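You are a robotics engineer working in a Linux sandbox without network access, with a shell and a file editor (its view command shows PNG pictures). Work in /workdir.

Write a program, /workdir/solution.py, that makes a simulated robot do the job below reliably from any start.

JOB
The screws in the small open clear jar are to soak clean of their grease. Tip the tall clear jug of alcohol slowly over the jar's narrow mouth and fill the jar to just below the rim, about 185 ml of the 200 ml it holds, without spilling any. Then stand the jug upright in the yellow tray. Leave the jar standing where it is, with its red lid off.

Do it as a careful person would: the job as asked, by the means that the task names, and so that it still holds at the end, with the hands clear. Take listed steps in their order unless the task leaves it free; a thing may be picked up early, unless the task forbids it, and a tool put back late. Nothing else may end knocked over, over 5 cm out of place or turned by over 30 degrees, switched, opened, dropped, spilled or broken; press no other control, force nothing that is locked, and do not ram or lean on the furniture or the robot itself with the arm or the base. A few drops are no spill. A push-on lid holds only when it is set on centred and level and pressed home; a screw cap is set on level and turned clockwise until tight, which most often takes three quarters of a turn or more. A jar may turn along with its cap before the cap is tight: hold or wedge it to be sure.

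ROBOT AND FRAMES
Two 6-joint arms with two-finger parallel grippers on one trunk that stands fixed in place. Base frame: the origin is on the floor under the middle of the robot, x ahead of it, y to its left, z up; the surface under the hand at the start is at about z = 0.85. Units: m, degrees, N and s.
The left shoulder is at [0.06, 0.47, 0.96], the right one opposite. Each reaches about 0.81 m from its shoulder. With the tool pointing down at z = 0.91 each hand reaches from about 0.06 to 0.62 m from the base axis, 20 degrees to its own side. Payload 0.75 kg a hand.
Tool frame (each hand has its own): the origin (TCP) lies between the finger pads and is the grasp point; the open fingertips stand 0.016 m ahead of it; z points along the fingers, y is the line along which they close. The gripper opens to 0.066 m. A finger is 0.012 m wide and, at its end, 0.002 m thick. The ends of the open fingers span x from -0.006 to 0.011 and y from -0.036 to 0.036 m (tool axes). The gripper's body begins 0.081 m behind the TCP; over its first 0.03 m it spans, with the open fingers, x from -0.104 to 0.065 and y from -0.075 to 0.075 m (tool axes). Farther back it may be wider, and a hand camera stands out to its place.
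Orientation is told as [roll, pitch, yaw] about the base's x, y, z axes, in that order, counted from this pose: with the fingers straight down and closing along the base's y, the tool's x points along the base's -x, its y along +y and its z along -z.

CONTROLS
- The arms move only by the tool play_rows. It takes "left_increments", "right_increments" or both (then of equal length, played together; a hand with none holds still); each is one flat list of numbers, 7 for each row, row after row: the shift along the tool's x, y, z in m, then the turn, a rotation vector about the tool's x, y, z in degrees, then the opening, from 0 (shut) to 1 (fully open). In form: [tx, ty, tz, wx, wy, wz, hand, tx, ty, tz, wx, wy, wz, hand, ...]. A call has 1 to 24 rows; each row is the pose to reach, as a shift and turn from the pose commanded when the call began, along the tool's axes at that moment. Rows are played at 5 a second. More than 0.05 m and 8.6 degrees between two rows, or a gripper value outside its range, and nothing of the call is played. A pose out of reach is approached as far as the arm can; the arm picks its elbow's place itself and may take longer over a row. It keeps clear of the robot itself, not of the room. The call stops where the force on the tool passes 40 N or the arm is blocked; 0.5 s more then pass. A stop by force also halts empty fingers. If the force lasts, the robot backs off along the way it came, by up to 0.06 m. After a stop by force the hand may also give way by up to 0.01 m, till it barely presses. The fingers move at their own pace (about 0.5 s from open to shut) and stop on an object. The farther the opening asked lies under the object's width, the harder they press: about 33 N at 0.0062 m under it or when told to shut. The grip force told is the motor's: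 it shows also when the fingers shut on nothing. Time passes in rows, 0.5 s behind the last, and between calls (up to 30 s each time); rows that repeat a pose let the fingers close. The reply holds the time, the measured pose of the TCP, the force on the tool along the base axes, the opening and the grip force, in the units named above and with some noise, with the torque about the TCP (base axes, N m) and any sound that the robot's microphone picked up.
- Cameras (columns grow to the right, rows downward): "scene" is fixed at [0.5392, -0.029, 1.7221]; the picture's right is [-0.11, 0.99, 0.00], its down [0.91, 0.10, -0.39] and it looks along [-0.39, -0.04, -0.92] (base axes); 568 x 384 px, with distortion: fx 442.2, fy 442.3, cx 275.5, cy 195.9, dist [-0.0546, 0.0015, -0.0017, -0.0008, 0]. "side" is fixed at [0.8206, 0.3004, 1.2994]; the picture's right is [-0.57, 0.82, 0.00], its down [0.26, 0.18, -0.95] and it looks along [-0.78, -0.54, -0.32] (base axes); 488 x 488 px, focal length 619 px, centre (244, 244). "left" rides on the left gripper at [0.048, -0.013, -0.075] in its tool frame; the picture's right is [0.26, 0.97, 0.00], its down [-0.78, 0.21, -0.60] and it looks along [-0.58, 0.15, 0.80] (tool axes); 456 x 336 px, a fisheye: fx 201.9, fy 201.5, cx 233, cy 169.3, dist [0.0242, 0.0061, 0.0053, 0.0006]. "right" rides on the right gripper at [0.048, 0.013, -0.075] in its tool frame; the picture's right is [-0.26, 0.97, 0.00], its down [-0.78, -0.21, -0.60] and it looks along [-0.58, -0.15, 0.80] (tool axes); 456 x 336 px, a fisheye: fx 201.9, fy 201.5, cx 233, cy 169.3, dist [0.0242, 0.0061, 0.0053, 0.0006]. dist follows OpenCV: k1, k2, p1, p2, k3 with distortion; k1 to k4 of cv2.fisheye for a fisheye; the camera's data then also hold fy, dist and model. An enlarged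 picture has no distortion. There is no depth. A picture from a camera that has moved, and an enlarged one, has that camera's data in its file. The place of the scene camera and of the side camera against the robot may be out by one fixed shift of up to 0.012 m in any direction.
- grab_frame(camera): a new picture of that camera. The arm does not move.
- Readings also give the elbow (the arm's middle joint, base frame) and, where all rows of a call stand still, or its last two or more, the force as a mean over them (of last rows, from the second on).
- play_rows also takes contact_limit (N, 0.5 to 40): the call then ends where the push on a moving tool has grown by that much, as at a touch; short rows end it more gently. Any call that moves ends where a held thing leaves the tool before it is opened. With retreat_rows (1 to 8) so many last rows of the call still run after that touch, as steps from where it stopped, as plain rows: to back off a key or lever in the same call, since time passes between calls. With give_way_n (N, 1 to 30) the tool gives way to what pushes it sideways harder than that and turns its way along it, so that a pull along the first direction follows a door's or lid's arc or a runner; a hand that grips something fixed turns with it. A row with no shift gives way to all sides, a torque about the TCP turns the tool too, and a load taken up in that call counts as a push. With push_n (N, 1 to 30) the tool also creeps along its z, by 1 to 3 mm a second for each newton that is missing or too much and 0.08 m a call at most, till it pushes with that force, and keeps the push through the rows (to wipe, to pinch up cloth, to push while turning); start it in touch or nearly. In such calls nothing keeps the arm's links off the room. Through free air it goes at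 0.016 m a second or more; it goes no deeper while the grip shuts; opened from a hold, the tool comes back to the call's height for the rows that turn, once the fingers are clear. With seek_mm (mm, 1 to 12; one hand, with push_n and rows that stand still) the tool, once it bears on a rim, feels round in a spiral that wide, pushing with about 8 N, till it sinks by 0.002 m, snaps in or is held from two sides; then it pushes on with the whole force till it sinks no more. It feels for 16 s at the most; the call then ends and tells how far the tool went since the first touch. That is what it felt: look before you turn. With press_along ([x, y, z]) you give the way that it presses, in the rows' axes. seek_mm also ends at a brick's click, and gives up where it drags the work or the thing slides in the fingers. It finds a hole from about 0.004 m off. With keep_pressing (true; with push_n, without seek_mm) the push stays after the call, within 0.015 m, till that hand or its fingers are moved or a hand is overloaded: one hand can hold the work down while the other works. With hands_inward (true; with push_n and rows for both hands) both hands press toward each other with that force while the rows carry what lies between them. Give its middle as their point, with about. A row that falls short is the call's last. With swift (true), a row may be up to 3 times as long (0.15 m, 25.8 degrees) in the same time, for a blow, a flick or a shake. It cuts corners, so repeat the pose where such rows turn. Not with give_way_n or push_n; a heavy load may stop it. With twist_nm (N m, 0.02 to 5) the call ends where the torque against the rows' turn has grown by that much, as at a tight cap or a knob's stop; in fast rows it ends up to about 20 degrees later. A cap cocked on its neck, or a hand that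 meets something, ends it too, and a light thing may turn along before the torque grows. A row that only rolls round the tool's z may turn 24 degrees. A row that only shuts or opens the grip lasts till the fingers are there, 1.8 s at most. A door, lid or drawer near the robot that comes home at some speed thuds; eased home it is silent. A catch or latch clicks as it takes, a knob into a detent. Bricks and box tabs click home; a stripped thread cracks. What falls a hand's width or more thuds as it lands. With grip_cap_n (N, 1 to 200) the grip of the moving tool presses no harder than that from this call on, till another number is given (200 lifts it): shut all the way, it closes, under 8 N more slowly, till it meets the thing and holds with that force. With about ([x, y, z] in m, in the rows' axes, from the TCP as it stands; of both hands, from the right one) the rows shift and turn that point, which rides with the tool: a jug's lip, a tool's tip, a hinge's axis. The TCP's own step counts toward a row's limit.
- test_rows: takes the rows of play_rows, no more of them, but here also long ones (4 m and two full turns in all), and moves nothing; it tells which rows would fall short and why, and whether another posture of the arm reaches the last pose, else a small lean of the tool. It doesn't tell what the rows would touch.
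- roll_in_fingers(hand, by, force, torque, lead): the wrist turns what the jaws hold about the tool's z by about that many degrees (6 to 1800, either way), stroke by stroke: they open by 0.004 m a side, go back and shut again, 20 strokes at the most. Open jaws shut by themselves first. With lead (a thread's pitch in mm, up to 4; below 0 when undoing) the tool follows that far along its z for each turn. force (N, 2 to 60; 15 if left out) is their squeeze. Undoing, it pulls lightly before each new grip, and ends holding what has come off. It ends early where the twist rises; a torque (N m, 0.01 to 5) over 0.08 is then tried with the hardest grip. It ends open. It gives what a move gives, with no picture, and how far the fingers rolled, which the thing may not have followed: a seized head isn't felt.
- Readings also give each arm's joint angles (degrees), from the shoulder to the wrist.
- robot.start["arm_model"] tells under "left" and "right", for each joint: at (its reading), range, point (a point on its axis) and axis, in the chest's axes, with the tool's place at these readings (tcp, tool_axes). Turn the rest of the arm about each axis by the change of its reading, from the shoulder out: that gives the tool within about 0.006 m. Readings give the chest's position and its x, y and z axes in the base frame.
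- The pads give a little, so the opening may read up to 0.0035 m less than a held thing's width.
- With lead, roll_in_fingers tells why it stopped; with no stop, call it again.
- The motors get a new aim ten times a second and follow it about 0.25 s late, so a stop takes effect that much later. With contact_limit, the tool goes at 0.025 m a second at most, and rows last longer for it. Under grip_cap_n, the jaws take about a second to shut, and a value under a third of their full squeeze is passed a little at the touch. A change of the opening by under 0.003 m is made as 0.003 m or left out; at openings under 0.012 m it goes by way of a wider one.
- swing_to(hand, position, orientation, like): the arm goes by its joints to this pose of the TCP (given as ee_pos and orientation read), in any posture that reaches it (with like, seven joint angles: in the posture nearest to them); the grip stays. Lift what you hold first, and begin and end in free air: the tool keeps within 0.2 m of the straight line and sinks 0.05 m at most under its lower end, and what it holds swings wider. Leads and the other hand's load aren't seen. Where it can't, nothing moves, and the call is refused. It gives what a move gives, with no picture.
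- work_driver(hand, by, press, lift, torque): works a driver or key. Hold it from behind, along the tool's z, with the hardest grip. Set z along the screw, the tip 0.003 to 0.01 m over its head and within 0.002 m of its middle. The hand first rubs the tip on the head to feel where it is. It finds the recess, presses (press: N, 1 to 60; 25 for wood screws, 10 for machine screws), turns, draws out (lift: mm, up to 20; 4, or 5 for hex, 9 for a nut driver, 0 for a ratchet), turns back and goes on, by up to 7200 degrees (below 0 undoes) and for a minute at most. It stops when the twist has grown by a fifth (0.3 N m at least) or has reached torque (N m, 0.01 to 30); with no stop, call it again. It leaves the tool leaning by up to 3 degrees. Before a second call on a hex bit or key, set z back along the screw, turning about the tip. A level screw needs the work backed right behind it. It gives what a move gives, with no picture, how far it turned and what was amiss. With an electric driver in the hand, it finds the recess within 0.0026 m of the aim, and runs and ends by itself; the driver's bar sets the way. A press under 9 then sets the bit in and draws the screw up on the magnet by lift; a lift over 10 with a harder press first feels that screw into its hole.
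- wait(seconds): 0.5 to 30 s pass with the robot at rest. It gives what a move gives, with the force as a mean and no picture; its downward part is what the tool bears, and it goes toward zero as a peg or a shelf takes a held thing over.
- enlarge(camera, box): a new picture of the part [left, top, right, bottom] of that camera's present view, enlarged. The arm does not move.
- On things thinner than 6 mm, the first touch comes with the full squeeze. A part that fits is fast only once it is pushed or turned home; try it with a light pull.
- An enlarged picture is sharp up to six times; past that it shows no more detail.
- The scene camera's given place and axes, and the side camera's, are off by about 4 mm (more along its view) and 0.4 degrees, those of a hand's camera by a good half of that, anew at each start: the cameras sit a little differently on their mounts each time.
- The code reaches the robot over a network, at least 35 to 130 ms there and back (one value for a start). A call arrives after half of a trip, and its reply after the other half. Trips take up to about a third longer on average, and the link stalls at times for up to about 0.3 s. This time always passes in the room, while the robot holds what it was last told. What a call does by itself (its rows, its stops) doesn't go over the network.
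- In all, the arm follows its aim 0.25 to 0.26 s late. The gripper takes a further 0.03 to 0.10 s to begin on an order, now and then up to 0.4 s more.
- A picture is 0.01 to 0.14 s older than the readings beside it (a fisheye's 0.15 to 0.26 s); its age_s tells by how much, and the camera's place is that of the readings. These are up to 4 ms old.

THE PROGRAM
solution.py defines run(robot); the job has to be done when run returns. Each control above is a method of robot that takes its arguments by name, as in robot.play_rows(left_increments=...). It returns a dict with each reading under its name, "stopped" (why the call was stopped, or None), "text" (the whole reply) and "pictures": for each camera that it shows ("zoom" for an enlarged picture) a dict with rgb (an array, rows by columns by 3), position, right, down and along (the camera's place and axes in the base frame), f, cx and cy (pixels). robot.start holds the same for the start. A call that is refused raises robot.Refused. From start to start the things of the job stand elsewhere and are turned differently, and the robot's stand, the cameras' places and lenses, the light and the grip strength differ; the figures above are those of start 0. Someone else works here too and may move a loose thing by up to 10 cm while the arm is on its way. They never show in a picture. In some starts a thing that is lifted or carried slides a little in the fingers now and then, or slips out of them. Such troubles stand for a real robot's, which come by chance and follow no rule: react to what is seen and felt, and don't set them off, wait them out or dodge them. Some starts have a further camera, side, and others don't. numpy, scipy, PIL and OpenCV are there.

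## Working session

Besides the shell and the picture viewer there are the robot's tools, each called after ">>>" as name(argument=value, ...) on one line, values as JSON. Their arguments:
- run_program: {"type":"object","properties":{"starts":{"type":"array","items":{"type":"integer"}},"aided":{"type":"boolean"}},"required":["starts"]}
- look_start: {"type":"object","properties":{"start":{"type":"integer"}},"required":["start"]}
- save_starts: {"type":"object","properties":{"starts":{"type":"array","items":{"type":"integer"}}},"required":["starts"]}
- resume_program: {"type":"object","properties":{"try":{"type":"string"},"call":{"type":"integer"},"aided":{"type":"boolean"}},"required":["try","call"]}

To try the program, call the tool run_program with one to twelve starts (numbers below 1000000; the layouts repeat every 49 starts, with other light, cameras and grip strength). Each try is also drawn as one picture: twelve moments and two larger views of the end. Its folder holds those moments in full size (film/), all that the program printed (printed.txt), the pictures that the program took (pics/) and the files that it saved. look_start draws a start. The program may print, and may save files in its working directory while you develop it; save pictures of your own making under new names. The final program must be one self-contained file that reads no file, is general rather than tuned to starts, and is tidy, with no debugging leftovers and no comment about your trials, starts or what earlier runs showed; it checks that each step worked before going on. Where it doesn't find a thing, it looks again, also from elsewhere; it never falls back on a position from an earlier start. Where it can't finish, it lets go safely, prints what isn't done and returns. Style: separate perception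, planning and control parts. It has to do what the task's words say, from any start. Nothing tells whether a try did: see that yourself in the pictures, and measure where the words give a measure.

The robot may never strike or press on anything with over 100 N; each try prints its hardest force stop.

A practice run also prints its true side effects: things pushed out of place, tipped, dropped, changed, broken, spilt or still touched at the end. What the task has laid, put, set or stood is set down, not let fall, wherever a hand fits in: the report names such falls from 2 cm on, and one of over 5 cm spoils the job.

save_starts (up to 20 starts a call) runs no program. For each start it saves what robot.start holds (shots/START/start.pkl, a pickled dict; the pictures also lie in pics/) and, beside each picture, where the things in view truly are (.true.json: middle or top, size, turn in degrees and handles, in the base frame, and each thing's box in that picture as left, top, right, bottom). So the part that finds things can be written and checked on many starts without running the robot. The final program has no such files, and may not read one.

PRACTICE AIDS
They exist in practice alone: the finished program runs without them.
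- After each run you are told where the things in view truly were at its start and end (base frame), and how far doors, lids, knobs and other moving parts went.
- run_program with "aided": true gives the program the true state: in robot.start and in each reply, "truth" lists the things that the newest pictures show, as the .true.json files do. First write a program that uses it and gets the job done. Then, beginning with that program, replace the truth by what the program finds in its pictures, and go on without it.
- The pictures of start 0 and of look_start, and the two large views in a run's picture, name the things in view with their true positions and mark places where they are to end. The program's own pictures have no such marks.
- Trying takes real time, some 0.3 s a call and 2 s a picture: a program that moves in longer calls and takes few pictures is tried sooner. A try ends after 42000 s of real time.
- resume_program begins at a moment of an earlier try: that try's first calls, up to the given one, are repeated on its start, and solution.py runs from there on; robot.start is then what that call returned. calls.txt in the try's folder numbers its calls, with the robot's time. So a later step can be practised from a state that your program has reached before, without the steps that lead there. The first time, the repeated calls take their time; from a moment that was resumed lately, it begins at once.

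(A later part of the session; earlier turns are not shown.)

```bash
cd /workdir; cat src/f_*.py
```

```text
# ================================================================ planning: holding and carrying the jug

YAWS = np.arange(-180.0, 180.0, 10.0)
FINGERS_CLEAR = 0.026
JUG_HULL = np.vstack([cylinder_points([(-0.5 * JUG_HEIGHT, JUG_RIM_R), (-JUG_HEIGHT, JUG_FOOT_R)]), -JUG_HEIGHT * UP])
JUG_BALLS, JUG_BALL_RADII = np.outer([-0.02, -0.06, -0.10], UP), np.full(3, 0.045)


def jug_pose(lip, yaw, tilt, up=UP):
    """The jug with its lip at a point, tipped by tilt towards the direction yaw. Its x axis points at the lip."""
    R = turn_onto(UP, up) @ turn(UP, yaw) @ turn([0, 1, 0], tilt)
    return pose(R, lip - JUG_RIM_R * R[..., :, 0])


def lip_of(jug, up):
    """The lowest point of the tipped jug's rim."""
    return origin(jug) + JUG_RIM_R * unit(dot(axis_of(jug), up) * axis_of(jug) - up)


def facing(ring, jug):
    """The ring's pose, turned about its axis till x points the way the jug is tipped."""
    up = axis_of(ring)
    aside = unit(np.cross(up, axis_of(jug)))
    return pose(np.column_stack([np.cross(aside, up), aside, up]), origin(ring))


def lip_state(ring, jug):
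    """How far the lip lies ahead of, beside and above the ring's centre, and the jug's tilt."""
    up = axis_of(ring)
    return np.append(apply(inverse(facing(ring, jug)), lip_of(jug, up)), angle_between(up, axis_of(jug)))


def ring_for(state, jug, up):
    """The ring's pose that puts the jug into a lip state, with its axis as near to up as that allows."""
    up = turn(np.cross(axis_of(jug), up), state[3]) @ axis_of(jug)
    ring = facing(standing(np.zeros(3), up), jug)
    return shifted(ring, lip_of(jug, up) - apply(ring, state[:3]))


def jar_gap(jug, jar):
    """The gap between the jug and the jar whose ring is centred at jar."""
    p = apply(inverse(jug), JAR_POINTS + jar)
    beside = norm(p[..., :2]) - JUG_RIM_R - JUG_TAPER * p[..., 2]
    beyond = np.maximum(p[..., 2], -JUG_HEIGHT - p[..., 2])
    outside = np.hypot(np.maximum(beside, 0), np.maximum(beyond, 0))
    return (outside + np.minimum(np.maximum(beside, beyond), 0)).min(-1)


class Grip:
    """How an arm holds the jug: held is the jug's pose in the tool frame, up is the vertical as that arm reads it."""

    def __init__(self, links, held, up=UP):
        self.links, self.held, self.up = links, held, up

    @classmethod
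    def pinch(cls, links, lean, surface=0.054, up=UP):
        """A pinch on the wall as deep as it stays dry, with the jug on the side that the hand's camera sees best.

        Leaning the fingers along the wall gains reach, but holds less steadily.
        """
        depth = float(np.clip(surface - 0.020, 0.018, 0.034 - 0.0003 * lean))
        x, y = links.side * np.array([0, 1.0, 0]), links.side * np.array([1.0, 0, 0])
        R = turn([0, 1, 0], -np.degrees(JUG_TAPER)) @ np.column_stack([x, y, -UP]) @ turn([0, 1, 0], -lean)
        radius = JUG_RIM_R - JUG_WALL / 2 - JUG_TAPER * depth
        pads = 0.004 + 0.4 * depth * np.tan(np.radians(lean))
        return cls(links, inverse(pose(R, [-radius, 0, -depth] - pads * x)), up)

    def depth(self):
        """How far below the rim the fingers hold."""
        return float(-origin(inverse(self.held))[2])

    def tool(self, jug):
        return jug @ inverse(self.held)

    def balls(self, jug):
        """Centres and radii of balls that enclose the arm and the jug."""
        return (np.concatenate([self.links.balls(self.tool(jug)), apply(jug, JUG_BALLS)], -2),
                np.append(ARM_RADII, JUG_BALL_RADII))

    def stand(self, places):
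        """For each place of its rim's centre, the standing jug's pose that this grip reaches best, and the ease."""
        places = np.atleast_2d(places)
        jugs = pose(turn_onto(UP, self.up) @ turn(UP, YAWS), places[:, None])
        tools = self.tool(jugs)
        ease = np.minimum(self.links.ease(tools), self.links.ease(shifted(tools, (self.depth() + FINGERS_CLEAR) * UP)))
        best = (np.minimum(ease, 25) - np.abs(self.links.joints(tools)[..., 5])).argmax(1)
        return jugs[np.arange(len(places)), best], ease[np.arange(len(places)), best]

    def stance(self, jug):
        """The wrist's place with the jug's yaw, tilt and roll."""
        angles = Rotation.from_matrix(turn_onto(self.up, UP) @ jug[:3, :3]).as_euler("ZYX", degrees=True)
        return np.append(self.links.wrist(self.tool(jug)), angles)

    def jug_at(self, stances):
        R = Rotation.from_euler("ZYX", stances[..., 3:].reshape(-1, 3), degrees=True).as_matrix()
        R = turn_onto(UP, self.up) @ R.reshape(stances.shape[:-1] + (3, 3)) @ self.held[:3, :3].T
        return pose(R, stances[..., :3] + self.links.hand * R[..., :, 2]) @ self.held


def reaching_pinch(links, lean, surface, jug):
    """The pinch on a standing jug with the least lean, from a given one on, that is within reach; or None."""
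    for more in (0, 4, 8, 12):
        grip = Grip.pinch(links, lean + more, surface)
        if links.ease(shifted(grip.tool(jug), np.outer([0, grip.depth() + FINGERS_CLEAR], UP))).min() > 2:
            return grip
    return None


def plan_carry(grip, start, goal, jar, headroom, other_arm):
    """Tool poses that take the held jug between two poses clear of the bench, the jar and the other arm, or None.

    headroom(jugs) tells how much lower the jug could safely be. The way is a cubic curve, improved by random trials,
    that keeps the jug as low and as upright as it can: that is where a slip does least harm.
    """
    a, b = grip.stance(start), grip.stance(goal)
    twists = np.degrees([grip.links.joints(grip.tool(jug))[5] for jug in (start, goal)])
    expected = wrapped(grip.links.waist(grip.tool(goal)) - grip.links.waist(grip.tool(start))) - twists[1] + twists[0]
    b[3] = a[3] + expected + wrapped(b[3] - a[3] - expected)

    def along(inner, samples):
        s = np.linspace(0, 1, samples)[:, None]
        return grip.jug_at((1 - s) ** 3 * a + 3 * s * (1 - s) * (np.hstack([1 - s, s]) @ inner) + s ** 3 * b)

    def short_of(values, wanted, slack):
        """By how much each way falls below what is wanted, or below what its ends allow."""
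        return np.maximum(min(wanted, values[0, 0] - slack, values[0, -1] - slack) - values.min(1), 0)

    random, count, best = np.random.default_rng(0), 160, np.linspace(a, b, 4)[1:3]
    for spread in (1.0, 1.0, 0.5, 0.3, 0.15):
        sizes = np.linspace(0, spread, count)[:, None, None] * np.append([0.16] * 3, 0.7 * np.abs(b - a)[3:])
        inner = best + random.uniform(-1, 1, (count, 2, 6)) * sizes
        inner[..., 3:] = np.clip(inner[..., 3:], np.minimum(a, b)[3:], np.maximum(a, b)[3:])
        jugs = along(inner, 25)
        faults = (short_of(grip.links.ease(grip.tool(jugs)), 4, 0.5) / 500 + short_of(headroom(jugs), 0.0, 0.001) +
                  short_of(jar_gap(jugs, jar), 0.03, 0.002) +
                  short_of(ball_gap(*grip.balls(jugs), other_arm, ARM_RADII), 0.03, 0.005))
        feet = apply(jugs, -JUG_HEIGHT * UP)
        harm = feet[:, 1:, 2] - TABLE_Z + 0.001 * angle_between(axis_of(jugs[:, 1:]), grip.up)
        steps = np.diff(feet, axis=1)
        cost = (norm(steps) * (1 + 25 * harm)).sum(1) + 2 * norm(np.diff(steps, axis=1)).sum(1) + 100 * faults
        best, fault = inner[cost.argmin()], faults[cost.argmin()]
    return grip.tool(along(best, 80)) if fault < 0.003 else None


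# ================================================================ planning: the pour

STAGE_TILT, LAST_TILT = 28.0, 82.0
STAGE_FOOT_Z = TABLE_Z + JAR_HEIGHT + 0.022
WALL_CLEARANCE = 0.003
AIM_AFTER_BRIM, AIM_AHEAD = [3.0, 17.0], [0.002, -0.002]
ONSET_RATE, TIP_RATE = 8.0, 4.0
CUT_OFF = eased(4)
CUT_OFF_TILT, CUT_OFF_RISE = 11.0, 0.004
FLOW_PER_SQUARE_DEGREE, CLING_TILT = 1.2, 1.8


def pouring_pose(ring, yaw, tilt, brim, raised=0.0):
    """The jug at a tilt over the jar, its wall just clear of the jar's rim.

    brim is the tilt at which the liquid first reaches the lip. The first thin flow clings to the wall and runs
    back along it, a full flow leaps forward, so the lip starts beyond the mouth's middle and then draws back.
    """
    up, tilt = axis_of(ring), np.asarray(tilt, float)
    ahead = np.interp(tilt - brim, AIM_AFTER_BRIM, AIM_AHEAD)
    slope = np.radians(90 - tilt) - JUG_TAPER
    height = RING_TO_MOUTH + (JAR_NECK_R + ahead) * np.tan(slope) + WALL_CLEARANCE / np.cos(slope) + raised
    lip = origin(ring) + ahead[..., None] * (heading(yaw) @ turn_onto(UP, up).T) + height[..., None] * up
    return jug_pose(lip, yaw, tilt, up)


def portion_tilts(start, brim, peak):
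    """The jug's tilt in each row of one portion, up to the peak and back.

    A mere trickle breaks up into spray, so the flow is started and cut off promptly and kept steady in between.
    """
    flowing = np.clip(brim + 4, start, peak)
    times = np.cumsum([0, (flowing - start) / ONSET_RATE, (peak - flowing) / TIP_RATE])
    rows = int(np.clip(round(times[-1] * ROWS_PER_SECOND), 2, ROWS_PER_CALL - len(CUT_OFF)))
    return np.append(np.interp(np.linspace(0, times[-1], rows + 1)[1:], times, [start, flowing, peak]),
                     peak - CUT_OFF_TILT * CUT_OFF)


def poured(volume, start, tilts):
    """Millilitres that leave the jug along rows of tilts: its lip is a weir, with the head given by the tilt."""
    left, steps = volume, 4
    for tilt in np.interp(np.arange(0.5, steps * len(tilts)) / steps, np.arange(len(tilts) + 1), [start, *tilts]):
        head = max(tilt - tilt_holding(left), CLING_TILT)
        left -= FLOW_PER_SQUARE_DEGREE * (head ** 2 - CLING_TILT ** 2) / (steps * ROWS_PER_SECOND)
    return volume - left


def plan_portion(ring, yaw, volume, start, wanted):
    """The jug's pose in each row of a portion, and the millilitres that this should pour."""
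    brim = tilt_holding(volume)
    low, high = max(start, brim), LAST_TILT + 2
    for _ in range(12):
        peak = (low + high) / 2
        tilts = portion_tilts(start, brim, peak)
        low, high = (peak, high) if poured(volume, start, tilts) < wanted else (low, peak)
    back = np.append(np.zeros(len(tilts) - len(CUT_OFF)), CUT_OFF)
    return pouring_pose(ring, yaw, tilts, brim - CUT_OFF_TILT * back, CUT_OFF_RISE * back), poured(volume, start, tilts)


def approach_pose(ring, yaw, brim):
    """The jug over the jar, not yet pouring, with room for what is not yet known precisely."""
    return pouring_pose(ring, yaw, brim - 9, brim, 0.022)


def stage_pose(grip, jar, yaw):
    """Where the slightly tipped jug waits: above the jar's height and as near to the jar as the arm reaches."""
    lip = jar - 0.03 * heading(yaw)
    lip[2] = STAGE_FOOT_Z + JUG_HEIGHT * np.cos(np.radians(STAGE_TILT))
    inwards = heading(azimuth(grip.links.shoulder - jar))
    jugs = jug_pose(lip + np.arange(0, 0.2, 0.01)[:, None] * inwards, yaw, STAGE_TILT, grip.up)
    return jugs[(grip.links.ease(grip.tool(jugs)) >= PLAN_EASE).argmax()]


def watching_poses(links, jar, yaw):
    """Tool poses, each with a cost, from which the other hand sees the jar's neck and the jug from the side.

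    The hand is upside down, so that its camera lies low, and looks through the gap between its open fingers.
    """
    bearing, distance, pitch = mesh([-130, -115, -100, -85, -70, -55, 55, 70, 85, 100, 115, 130],
                                    [0.23, 0.27, 0.31, 0.35, 0.39], [10, 18, 26]).T
    back = np.cos(np.radians(16)) * heading(yaw + bearing) + np.sin(np.radians(16)) * UP
    eyes = jar + 0.015 * UP + distance[:, None] * back
    sight = unit(jar + 0.015 * UP - 0.03 * heading(yaw) - eyes) @ turn(UP, -8 * links.side).T
    y = unit(np.cross(UP, sight))
    z = (turn(y, pitch) @ sight[:, :, None])[..., 0]
    R = np.stack([np.cross(y, z), y, z], -1)
    cost = 0.4 * ((np.abs(bearing) - 90) / 30) ** 2 + 4 * (distance - 0.23) + 0.015 * (pitch - 10)
    return pose(R, eyes - R @ links.camera), cost


def plan_watch(links, grip, jugs, jar, yaw):
    """The best pose for the watching hand while the jug goes through these poses, with its cost; or None."""
    poses, cost = watching_poses(links, jar, yaw)
    balls, radii = grip.balls(jugs)
    eyes = apply(poses, links.camera)
    sight = np.linspace(jar + 0.01 * UP, eyes, 12, axis=1)
    hand = len(HAND_BALLS)
    usable = ((links.ease(poses) >= PLAN_EASE) &
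              (ball_gap(links.balls(poses)[:, None], ARM_RADII, balls, radii).min(1) > 0.035) &
              (ball_gap(sight[:, None], np.zeros(12), balls[:, :hand], radii[:hand]).min(1) > 0.005))
    for i in sorted(np.flatnonzero(usable), key=lambda i: cost[i]):
        way = links.balls(links.by_joints(links.tool(PARK_JOINTS), poses[i], 14))
        if ball_gap(way, ARM_RADII, balls[0], radii).min() > 0.03 and (way[..., 2] - ARM_RADII).min() > TABLE_Z + 0.09:
            return poses[i], cost[i]
    return None


class PourPlan:
    def __init__(self, cost, yaw, stage, watch):
        self.cost, self.yaw, self.stage, self.watch = cost, yaw, stage, watch


def plan_pour(grip, watcher, jar, brim, room, least_ease=PLAN_EASE, failed_yaws=()):
    """The best direction in which to pour with this grip, or None. room(points) tells how free the bench is."""
    ring = standing(jar, grip.up)
    tilts = np.linspace(brim - 3, LAST_TILT, 8)
    options = []
    for yaw in YAWS:
        jugs = np.concatenate([[approach_pose(ring, yaw, brim)], pouring_pose(ring, yaw, tilts, brim)])
        tools = grip.tool(jugs)
        ease = grip.links.ease(tools).min()
        if ease >= least_ease:
            wrist_rate = np.degrees(np.abs(np.diff(grip.links.joints(tools[1:]), axis=0)).max()) / (tilts[1] - tilts[0])
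            crowded = max(0.035 - room(apply(jugs[1], [JUG_FOOT_R, 0, -JUG_HEIGHT])), 0) / 0.035
            failures = sum(abs(wrapped(yaw - failed)) < 15 for failed in failed_yaws)
            cost = 0.04 * max(22 - ease, 0) + 0.5 * max(wrist_rate - 1.3, 0) + 1.2 * crowded + 2 * failures
            options.append((cost, yaw, jugs))
    best = None
    for cost, yaw, jugs in sorted(options, key=lambda option: option[0]):
        if best is None or cost < best.cost:
            stage = stage_pose(grip, jar, yaw)
            watch = plan_watch(watcher, grip, np.concatenate([[stage], jugs[::2]]), jar, yaw)
            if watch and (best is None or cost + watch[1] < best.cost):
                best = PourPlan(cost + watch[1], yaw, stage, watch[0])
    return best


# ================================================================ planning: which hand does what

LEAN_COSTS = {0: 0.0, 10: 0.25, 20: 0.8, 30: 1.8, 38: 3.5}
RELAY_COST, FAILURE_COST = 1.3, 0.7
LOW_LIFT, HIGH_LIFT = 0.022, 0.052


class Bench:
    """Where things stand: the centres of the jug's rim and the jar's ring, the tray's pose and the clutter."""

    def __init__(self, jug, jar, tray, clutter, overview):
        self.jug, self.jar, self.tray, self.clutter, self.overview = jug, jar, tray, clutter, overview

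    def in_tray(self, place, margin):
        """Whether the jug, standing at a place, keeps this far from the tray's sides."""
        return bool((np.abs(apply(inverse(self.tray), place)[:2]) < TRAY_HALF - JUG_FOOT_R - margin).all())

    def headroom(self, jugs):
        """How much lower the carried jug could be: it may pass low over bare bench top, higher over the rest."""
        points = apply(jugs, JUG_HULL)
        beside_tray = (np.abs((points - origin(self.tray)) @ self.tray[:3, :2]) - TRAY_HALF).max(-1)
        lift = np.interp(np.minimum(self.clutter.room(points), beside_tray), [0.012, 0.03], [HIGH_LIFT, LOW_LIFT])
        return (points[..., 2] - TABLE_Z - lift).min(-1)

    def free_spots(self):
        """Places (of the jug's rim) on bare bench top where the jug may be stood for a while, each with a cost."""
        spots = mesh(np.arange(0.32, 0.58, 0.015), np.arange(-0.45, 0.46, 0.015), [TABLE_Z + JUG_HEIGHT])
        room = np.minimum(self.clutter.room(spots), norm((spots - self.jar)[:, :2]) - JAR_BODY_R - 0.015)
        free = room > JUG_FOOT_R + 0.016
        return spots[free], 30 * np.maximum(0.072 - room[free], 0)


def tray_spots(tray):
    """Places (of the jug's rim) for the jug standing in the tray, each with a cost."""
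    shifts = mesh(np.linspace(-0.04, 0.04, 9), [-0.01, 0, 0.01], [JUG_HEIGHT + TRAY_FLOOR - TRAY_HEIGHT])
    return apply(tray, shifts), 4 * np.abs(shifts[:, 0]) + 30 * np.abs(shifts[:, 1])


def best_stand(grip, spots, costs, least_ease=PLAN_EASE):
    """The jug's pose at the cheapest spot that the grip reaches, or None."""
    if not len(spots):
        return None
    jugs, ease = grip.stand(spots)
    costs = np.where(ease >= least_ease, costs + 0.02 * np.maximum(20 - ease, 0), np.inf)
    return jugs[costs.argmin()] if np.isfinite(costs.min()) else None


class Leg:
    """One trip of the jug in one hand: whether it pours on the way, and whether it ends in the tray.

    If it does not, spot_costs tells how good each of the bench's free spots is for the legs that follow.
    """

    def __init__(self, cost, name, lean, pours, to_tray, spot_costs):
        self.cost, self.name, self.lean = cost, name, lean
        self.pours, self.to_tray, self.spot_costs = pours, to_tray, spot_costs


def plan_leg(linkages, bench, brim, filled, failed):
    """The first leg of the cheapest way to finish the job, handing the jug over on the bench if need be; or None.

    failed lists the hands, each with its lean, whose legs went wrong before.
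    """
    spots, spot_costs = bench.free_spots()
    places = np.vstack([bench.jug, spots])
    spot_costs = np.append(np.inf, spot_costs + RELAY_COST)
    in_tray, tray_costs = tray_spots(bench.tray)
    choices, reach, placing, pouring = [], [], [], []
    for links, other in (linkages, linkages[::-1]):
        for lean, lean_cost in LEAN_COSTS.items():
            grip = Grip.pinch(links, lean)
            choices.append((links.name, lean))
            reach.append(np.where(grip.stand(places)[1] >= PLAN_EASE, 0.0, np.inf))
            placing.append(np.where(grip.stand(in_tray)[1] >= PLAN_EASE, tray_costs, np.inf).min())
            plan = None if filled else plan_pour(grip, other, bench.jar, brim, bench.clutter.room)
            pouring.append(plan.cost + 0.6 * lean_cost if plan else np.inf)
    reach, placing, pouring = np.array(reach), np.array(placing), np.array(pouring)
    taking = reach + 0.4 * np.array([LEAN_COSTS[lean] for _, lean in choices])[:, None]
    taking += FAILURE_COST * np.array([failed.count(choice) for choice in choices])[:, None]

    to_finish = spot_costs + (taking + placing[:, None]).min(0)
    ending = np.minimum(placing, (reach + to_finish).min(1))
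    to_pour = spot_costs + (taking + (pouring + ending)[:, None]).min(0)
    legs = []
    for i, choice in enumerate(choices):
        to_tray = placing[i] <= ending[i]
        legs.append(Leg(taking[i, 0] + ending[i] + (0 if filled else pouring[i]), *choice, not filled, to_tray,
                        to_finish[1:]))
        if not filled:
            legs.append(Leg(taking[i, 0] + (reach[i] + to_pour).min(), *choice, False, False, to_pour[1:]))
    best = min(legs, key=lambda leg: leg.cost)
    return best if np.isfinite(best.cost) else None
```

```bash
cd /workdir; cat src/g_*.py src/h_*.py src/i_*.py
```

```text
# ================================================================ control: one arm

TOOL_DOWN = np.diag([-1.0, 1.0, -1.0])
JOINT_PLAY = np.radians([0.2, 1.0, 0.4, 0.35, 0.35, 0.4])


class Setback(Exception):
    """A step did not work out; the job is taken up again from a fresh look at the bench."""


class Slip(Setback):
    """The jug slid in the fingers or left them."""


def stretches(path, speed, rate):
    """Cuts a dense path into eased runs of rows, one for each call; speed and rate of turn are peak values."""
    distance, angle = separation(path[:-1], path[1:])
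    times = np.append(0, np.cumsum(np.maximum(distance / speed, angle / rate) + 1e-9))
    rows = np.pi / 2 * ROWS_PER_SECOND * times[-1]
    calls = int(rows // ROWS_PER_CALL) + 1
    for call in range(calls):
        wanted = (call + eased(max(2, int(rows / calls) + 1))) / calls * times[-1]
        places = np.minimum(np.interp(wanted, times, np.arange(len(path))), len(path) - 1 - 1e-6)
        yield [blend(path[int(i)], path[int(i) + 1], [i % 1])[0] for i in places]


def take_picture(robot, camera):
    return View(robot.grab_frame(camera=camera)["pictures"][camera])


def enlarge(robot, camera, view, point, reach):
    """An enlarged picture of what lies round a point, for a camera that has not moved since it took view."""
    return View(robot.enlarge(camera=camera, box=view.box_around(point, reach))["pictures"]["zoom"])


class Arm:
    """Moves one arm along tool poses, leading each joint by what its friction and load hold back."""

    def __init__(self, robot, name):
        self.robot, self.name = robot, name
        self.links = Linkage(robot.start, name)
        self.opening = 1.0
        self.take_reading(robot.start)
        self.mount = inverse(View(robot.start["pictures"][name]).pose()) @ self.pose
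        self.command = self.pose
        self.sag = np.radians([0.0, -0.7, 0.0, 0.0, 0.0, 0.0])

    def take_reading(self, reply):
        R = Rotation.from_euler("xyz", reply[self.name + "_orientation"], degrees=True).as_matrix()
        self.pose = pose(R @ TOOL_DOWN, reply[self.name + "_ee_pos"])
        self.gap = reply[self.name + "_finger_gap"]

    def look(self):
        view = take_picture(self.robot, self.name)
        self.pose = view.pose() @ self.mount
        return view

    def play(self, commands):
        """Sends one command a row."""
        steps = inverse(self.command) @ np.array(commands)
        rows = np.column_stack([origin(steps), Rotation.from_matrix(steps[:, :3, :3]).as_rotvec(degrees=True),
                                np.full(len(steps), self.opening)])
        try:
            reply = self.robot.play_rows(**{self.name + "_increments": rows.ravel().tolist()})
        except self.robot.Refused as refusal:
            raise Setback(f"a move of the {self.name} arm was refused ({refusal})") from None
        self.take_reading(reply)
        if reply["stopped"]:
            self.command = self.links.tool(self.links.joints(self.pose) + self.sag)
            raise Setback(f"the {self.name} arm was stopped ({reply['stopped']})")
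        self.command = commands[-1]

    def lead(self, poses):
        """The commands under which the tool should pass through these poses, and each joint's last sense."""
        held = self.links.joints(self.pose)
        offset = self.links.joints(self.command) - held
        commands, sense = [], np.zeros(6)
        for wanted in self.links.joints(np.array(poses)):
            moving = np.abs(wanted - held) > np.radians(0.06)
            sense = np.where(moving, np.sign(wanted - held), sense)
            aim = np.where(sense != 0, self.sag + sense * JOINT_PLAY, offset)
            offset = offset + np.clip(aim - offset, -np.radians(1.3), np.radians(1.3))
            held = np.where(moving, wanted, held)
            commands.append(self.links.tool(held + offset))
        return commands, sense

    def follow(self, poses, in_free_air=True):
        """Plays one pose a row; in free air, it learns each joint's sag from how far it trails its command."""
        before = self.links.joints(self.pose)
        commands, sense = self.lead(poses)
        self.play(commands)
        if in_free_air:
            now = self.links.joints(self.pose)
            lag = self.links.joints(self.command) - now
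            slid = (np.abs(now - before) > np.radians(0.15)) & (sense != 0)
            self.sag = np.where(slid, lag - sense * JOINT_PLAY, np.clip(self.sag, lag - JOINT_PLAY, lag + JOINT_PLAY))

    def glide(self, path, speed, rate):
        for poses in stretches(path, speed, rate):
            self.follow(poses)

    def move(self, T, speed=0.08, rate=20.0):
        self.glide(np.array([self.pose, T]), speed, rate)

    def swing(self, T):
        self.glide(self.links.by_joints(self.pose, T), 0.17, 32.0)

    def park(self):
        parked = self.links.tool(PARK_JOINTS)
        if separation(self.pose, parked)[0] > 0.04:
            self.swing(parked)

    def set_opening(self, *openings):
        for self.opening in openings:
            self.play([self.command] * 3)
# ================================================================ control: looking over the bench

JAR_FOUND, JUG_FOUND, TRAY_FOUND = 0.6, 0.5, 0.6
LOOKOUTS = np.radians([[-30, -10, 70, 0, 115, -30], [-60, 10, 50, 0, 115, -60]])


def find_jar(view, closer):
    """The centre of the jar's ring, or None. closer(point, reach) gives an enlarged picture."""
    fits = [fit_ring(view, standing(place), 0.008, *view.doubt()) for place in jar_candidates(view)]
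    for ring, share in sorted(fits, key=lambda fit: -fit[1])[:2]:
        if share > 0.3:
            ring, share = fit_ring(closer(origin(ring), 0.06), ring, 0.006, *view.doubt())
            if share > JAR_FOUND:
                return view.at_height(origin(ring), TABLE_Z + RING_HEIGHT)
    return None


def find_jug(view, closer, hints):
    """The centre of the standing jug's rim, or None. hints are places where it was last stood."""
    fits = [fit_jug(view, standing(place), 0.025, *view.doubt()) for place in [*hints, *jug_candidates(view)]]
    for jug, quality in sorted(fits, key=lambda fit: -fit[1])[:3]:
        if quality > 0.3:
            jug = standing(view.at_height(origin(jug), TABLE_Z + JUG_HEIGHT))
            jug, quality = fit_jug(closer(origin(jug) - 0.05 * UP, 0.09), jug, 0.012, *view.doubt())
            if quality > JUG_FOUND:
                return view.at_height(origin(jug), TABLE_Z + JUG_HEIGHT)
    return None


def viewpoints(robot, arms):
    """Names cameras one after another: the fixed ones, then those on the hands, each brought over the bench."""
    yield "scene"
    if "side" in robot.start["pictures"]:
        yield "side"
    for arm in arms:
        mirror = np.array([arm.links.side, 1, 1, 1, 1, arm.links.side])
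        for joints in LOOKOUTS:
            arm.swing(arm.links.tool(joints * mirror))
            yield arm.name
        arm.park()


def survey(robot, arms, hints):
    """Finds the jug, the jar and the tray with the arms out of the way."""
    for arm in arms:
        arm.park()
    jug = jar = tray = overview = None
    for camera in viewpoints(robot, arms):
        view = take_picture(robot, camera)
        overview = overview or view

        def closer(point, reach):
            return enlarge(robot, camera, view, point, reach)

        jar = find_jar(view, closer) if jar is None else jar
        jug = find_jug(view, closer, hints) if jug is None else jug
        if tray is None:
            tray, share = find_tray(view)
            tray = tray if share > TRAY_FOUND else None
        missing = [name for name, found in (("jug", jug), ("jar", jar), ("tray", tray)) if found is None]
        if not missing:
            for arm in arms:
                arm.park()
            return Bench(jug, jar, tray, Clutter(overview, jug, jar), overview)
    raise Setback("no camera shows the " + " or the ".join(missing))
# ================================================================ control: the jug in a hand

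OPEN, HALF_SHUT, SHUT = 0.7, 0.3, 0.0
STANDING_FIT, HELD_FIT = 0.45, 0.36
LEAST_GAP, LEAST_DEPTH = 0.001, 0.013


class Carrier:
    """One arm picking up, carrying and setting down the jug.

    An arm's readings are a little off, so it works in its own frame: offset takes the bench's places there.
    """

    def __init__(self, arm, other, bench):
        self.arm, self.other, self.bench = arm, other, bench
        self.grip, self.quality, self.pinched, self.round_wall = None, 1.0, False, False
        self.offset, self.up_at_zero_waist, self.volume = np.zeros(3), UP, None

    def holding(self):
        return self.pinched and self.arm.gap > LEAST_GAP

    def jug(self):
        return self.arm.pose @ self.grip.held

    def up_at(self, tool):
        """The vertical as the arm reads it near a tool pose: its errors turn with the waist."""
        return turn(UP, self.arm.links.waist(tool)) @ self.up_at_zero_waist

    def headroom(self, jugs):
        return self.bench.headroom(shifted(jugs, -self.offset))

    def hovering(self, jug):
        """The jug's pose straight above another, as low as it may be carried there."""
        return shifted(jug, -self.headroom(jug) * UP)

    def sight_standing(self, jug, reach, lean):
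        view = self.arm.look()
        jug, quality = fit_jug(view, jug, reach, reach, lean)
        if quality < STANDING_FIT:
            raise Setback("the jug is not where it stood")
        return view, jug

    def reach_for(self, lean):
        """Brings the open fingers above the jug's wall, and measures how much the jug holds."""
        arm, links = self.arm, self.arm.links
        self.grip = Grip.pinch(links, lean)
        jug = self.grip.stand(self.bench.jug)[0][0]
        arm.opening = OPEN
        arm.swing(links.drawn_back(self.grip.tool(jug), 13))
        view, jug = self.sight_standing(jug, 0.035, 0.1)
        surfaces = [jug_surface(view, jug)]
        self.grip = reaching_pinch(links, lean, surfaces[0][0], jug)
        if self.grip is None:
            raise Setback("the jug is out of reach")
        arm.move(shifted(self.grip.tool(jug), (self.grip.depth() + FINGERS_CLEAR) * axis_of(jug)))
        view, jug = self.sight_standing(jug, 0.012, 0.05)
        surfaces.append(jug_surface(view, jug))
        self.volume = jug_volume(max(surfaces, key=lambda surface: surface[1])[0])
        self.grip.up, self.offset = axis_of(jug), origin(jug) - self.bench.jug
        self.up_at_zero_waist = turn(UP, -links.waist(arm.pose)) @ axis_of(jug)
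        return jug

    def pinch(self, jug):
        """Lowers the fingers round the standing jug's wall and closes them."""
        self.round_wall = True
        for _ in range(3):
            self.arm.move(self.grip.tool(jug), 0.05)
            _, jug = self.sight_standing(jug, 0.006, 0.02)
            if separation(self.arm.pose, self.grip.tool(jug))[0] < 0.003:
                break
        self.grip = Grip(self.arm.links, inverse(self.arm.pose) @ jug, self.grip.up)
        self.arm.set_opening(HALF_SHUT, SHUT)
        self.pinched = True
        self.check_hold()

    def rise(self):
        """Lifts the jug till it is high enough to be carried."""
        for _ in range(3):
            if self.headroom(self.jug()) > -0.003:
                break
            self.arm.move(self.grip.tool(self.hovering(self.jug())), 0.04)
            self.track()

    def pick_up(self, lean):
        self.pinch(self.reach_for(lean))
        self.rise()
        self.check_hold()

    def track(self):
        """Takes note of how the jug sits in the fingers, and returns the picture that shows it."""
        if not self.holding():
            raise Slip("the jug is no longer in the fingers")
        view = self.arm.look()
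        jug, quality = refine_jug(view, [self.jug()])
        if quality < self.quality - 0.05:
            jug, quality = search_held_jug(view, self.jug(), origin(self.arm.pose))
        if quality > HELD_FIT:
            self.grip.held, self.quality = inverse(self.arm.pose) @ jug, quality
        return view

    def check_hold(self):
        view = self.track()
        if self.grip.depth() < LEAST_DEPTH:
            raise Slip("the jug has slid too far in the fingers")
        return view

    def carry(self, goal, checked=True):
        """Takes the jug to a pose, looking at it after each stretch; after a slide, the way is planned anew."""
        for _ in range(5):
            held = self.grip.held
            path = plan_carry(self.grip, self.jug(), goal, self.bench.jar + self.offset, self.headroom,
                              self.other.links.balls(self.other.pose))
            if path is None:
                raise Setback("there is no free way for the jug")
            for poses in stretches(path, 0.11, 22.0):
                self.arm.follow(poses)
                self.check_hold() if checked else self.track()
                if separation(held, self.grip.held)[0] > 0.008:
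                    break
            if separation(self.arm.pose, path[-1])[0] < 0.02:
                return
            self.rise()
        raise Setback("the jug does not get to its place")

    def standing_at(self, spots, costs):
        """The jug's pose, in this arm's frame, at the best of the bench's spots that it reaches."""
        jug = best_stand(self.grip, spots + self.offset, costs, 4.0)
        if jug is None:
            raise Setback("there is no place for the jug within reach")
        self.grip.up = self.up_at(self.grip.tool(jug))
        return pose(turn_onto(axis_of(jug), self.grip.up) @ jug[:3, :3], origin(jug))

    def to_spot(self, costs=None, checked=True):
        """Carries the jug over a free spot of the bench, by default a near one."""
        spots, crowding = self.bench.free_spots()
        if costs is None:
            costs = crowding + 8 * norm(spots + self.offset - origin(self.jug()))
        jug = self.standing_at(spots, costs)
        self.carry(self.hovering(jug), checked)
        return jug

    def tray_moved(self):
        """Looks whether the tray has been moved, and takes its new place if that shows well enough."""
        view = take_picture(self.arm.robot, "scene")
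        if newly_yellow(self.bench.overview, view) < 0.0008:
            return False
        self.bench.overview = view
        self.bench.tray, share = find_tray(view)
        if share < 0.8:
            raise Setback("the tray is not where it stood")
        return True

    def to_tray(self):
        """Carries the jug over the tray."""
        self.tray_moved()
        for _ in range(3):
            jug = self.standing_at(*tray_spots(self.bench.tray))
            self.carry(self.hovering(jug), checked=False)
            if not self.tray_moved():
                return jug
        raise Setback("the tray does not stay in its place")

    def set_down(self, jug):
        """Lowers the jug from above a standing pose till the arm trails because the jug stands, and lets go."""
        arm, up = self.arm, axis_of(jug)
        arm.move(self.grip.tool(shifted(jug, 0.016 * up)), 0.05)
        self.track()
        start = arm.pose
        for depth in np.arange(0.008, 0.06, 0.008):
            before, aim = arm.pose, shifted(start, -depth * up)
            arm.follow(blend(shifted(aim, 0.008 * up), aim, np.arange(1, 5) / 4), in_free_air=False)
            if (origin(arm.pose) - origin(aim)) @ up > 0.007 and (origin(before) - origin(arm.pose)) @ up < 0.003:
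                break
        else:
            raise Setback("the jug does not come to stand")
        place = origin(self.jug()) - self.offset
        self.let_go()
        return place

    def let_go(self):
        """Opens the fingers, unless the jug has left them, and draws them up out of the jug."""
        arm = self.arm
        if self.holding():
            arm.set_opening(0.15, OPEN)
        self.pinched = False
        arm.move(shifted(arm.pose, (self.grip.depth() + FINGERS_CLEAR) * self.grip.up), 0.05)
        self.round_wall = False
        arm.move(arm.links.drawn_back(arm.pose, 8), 0.12)
```

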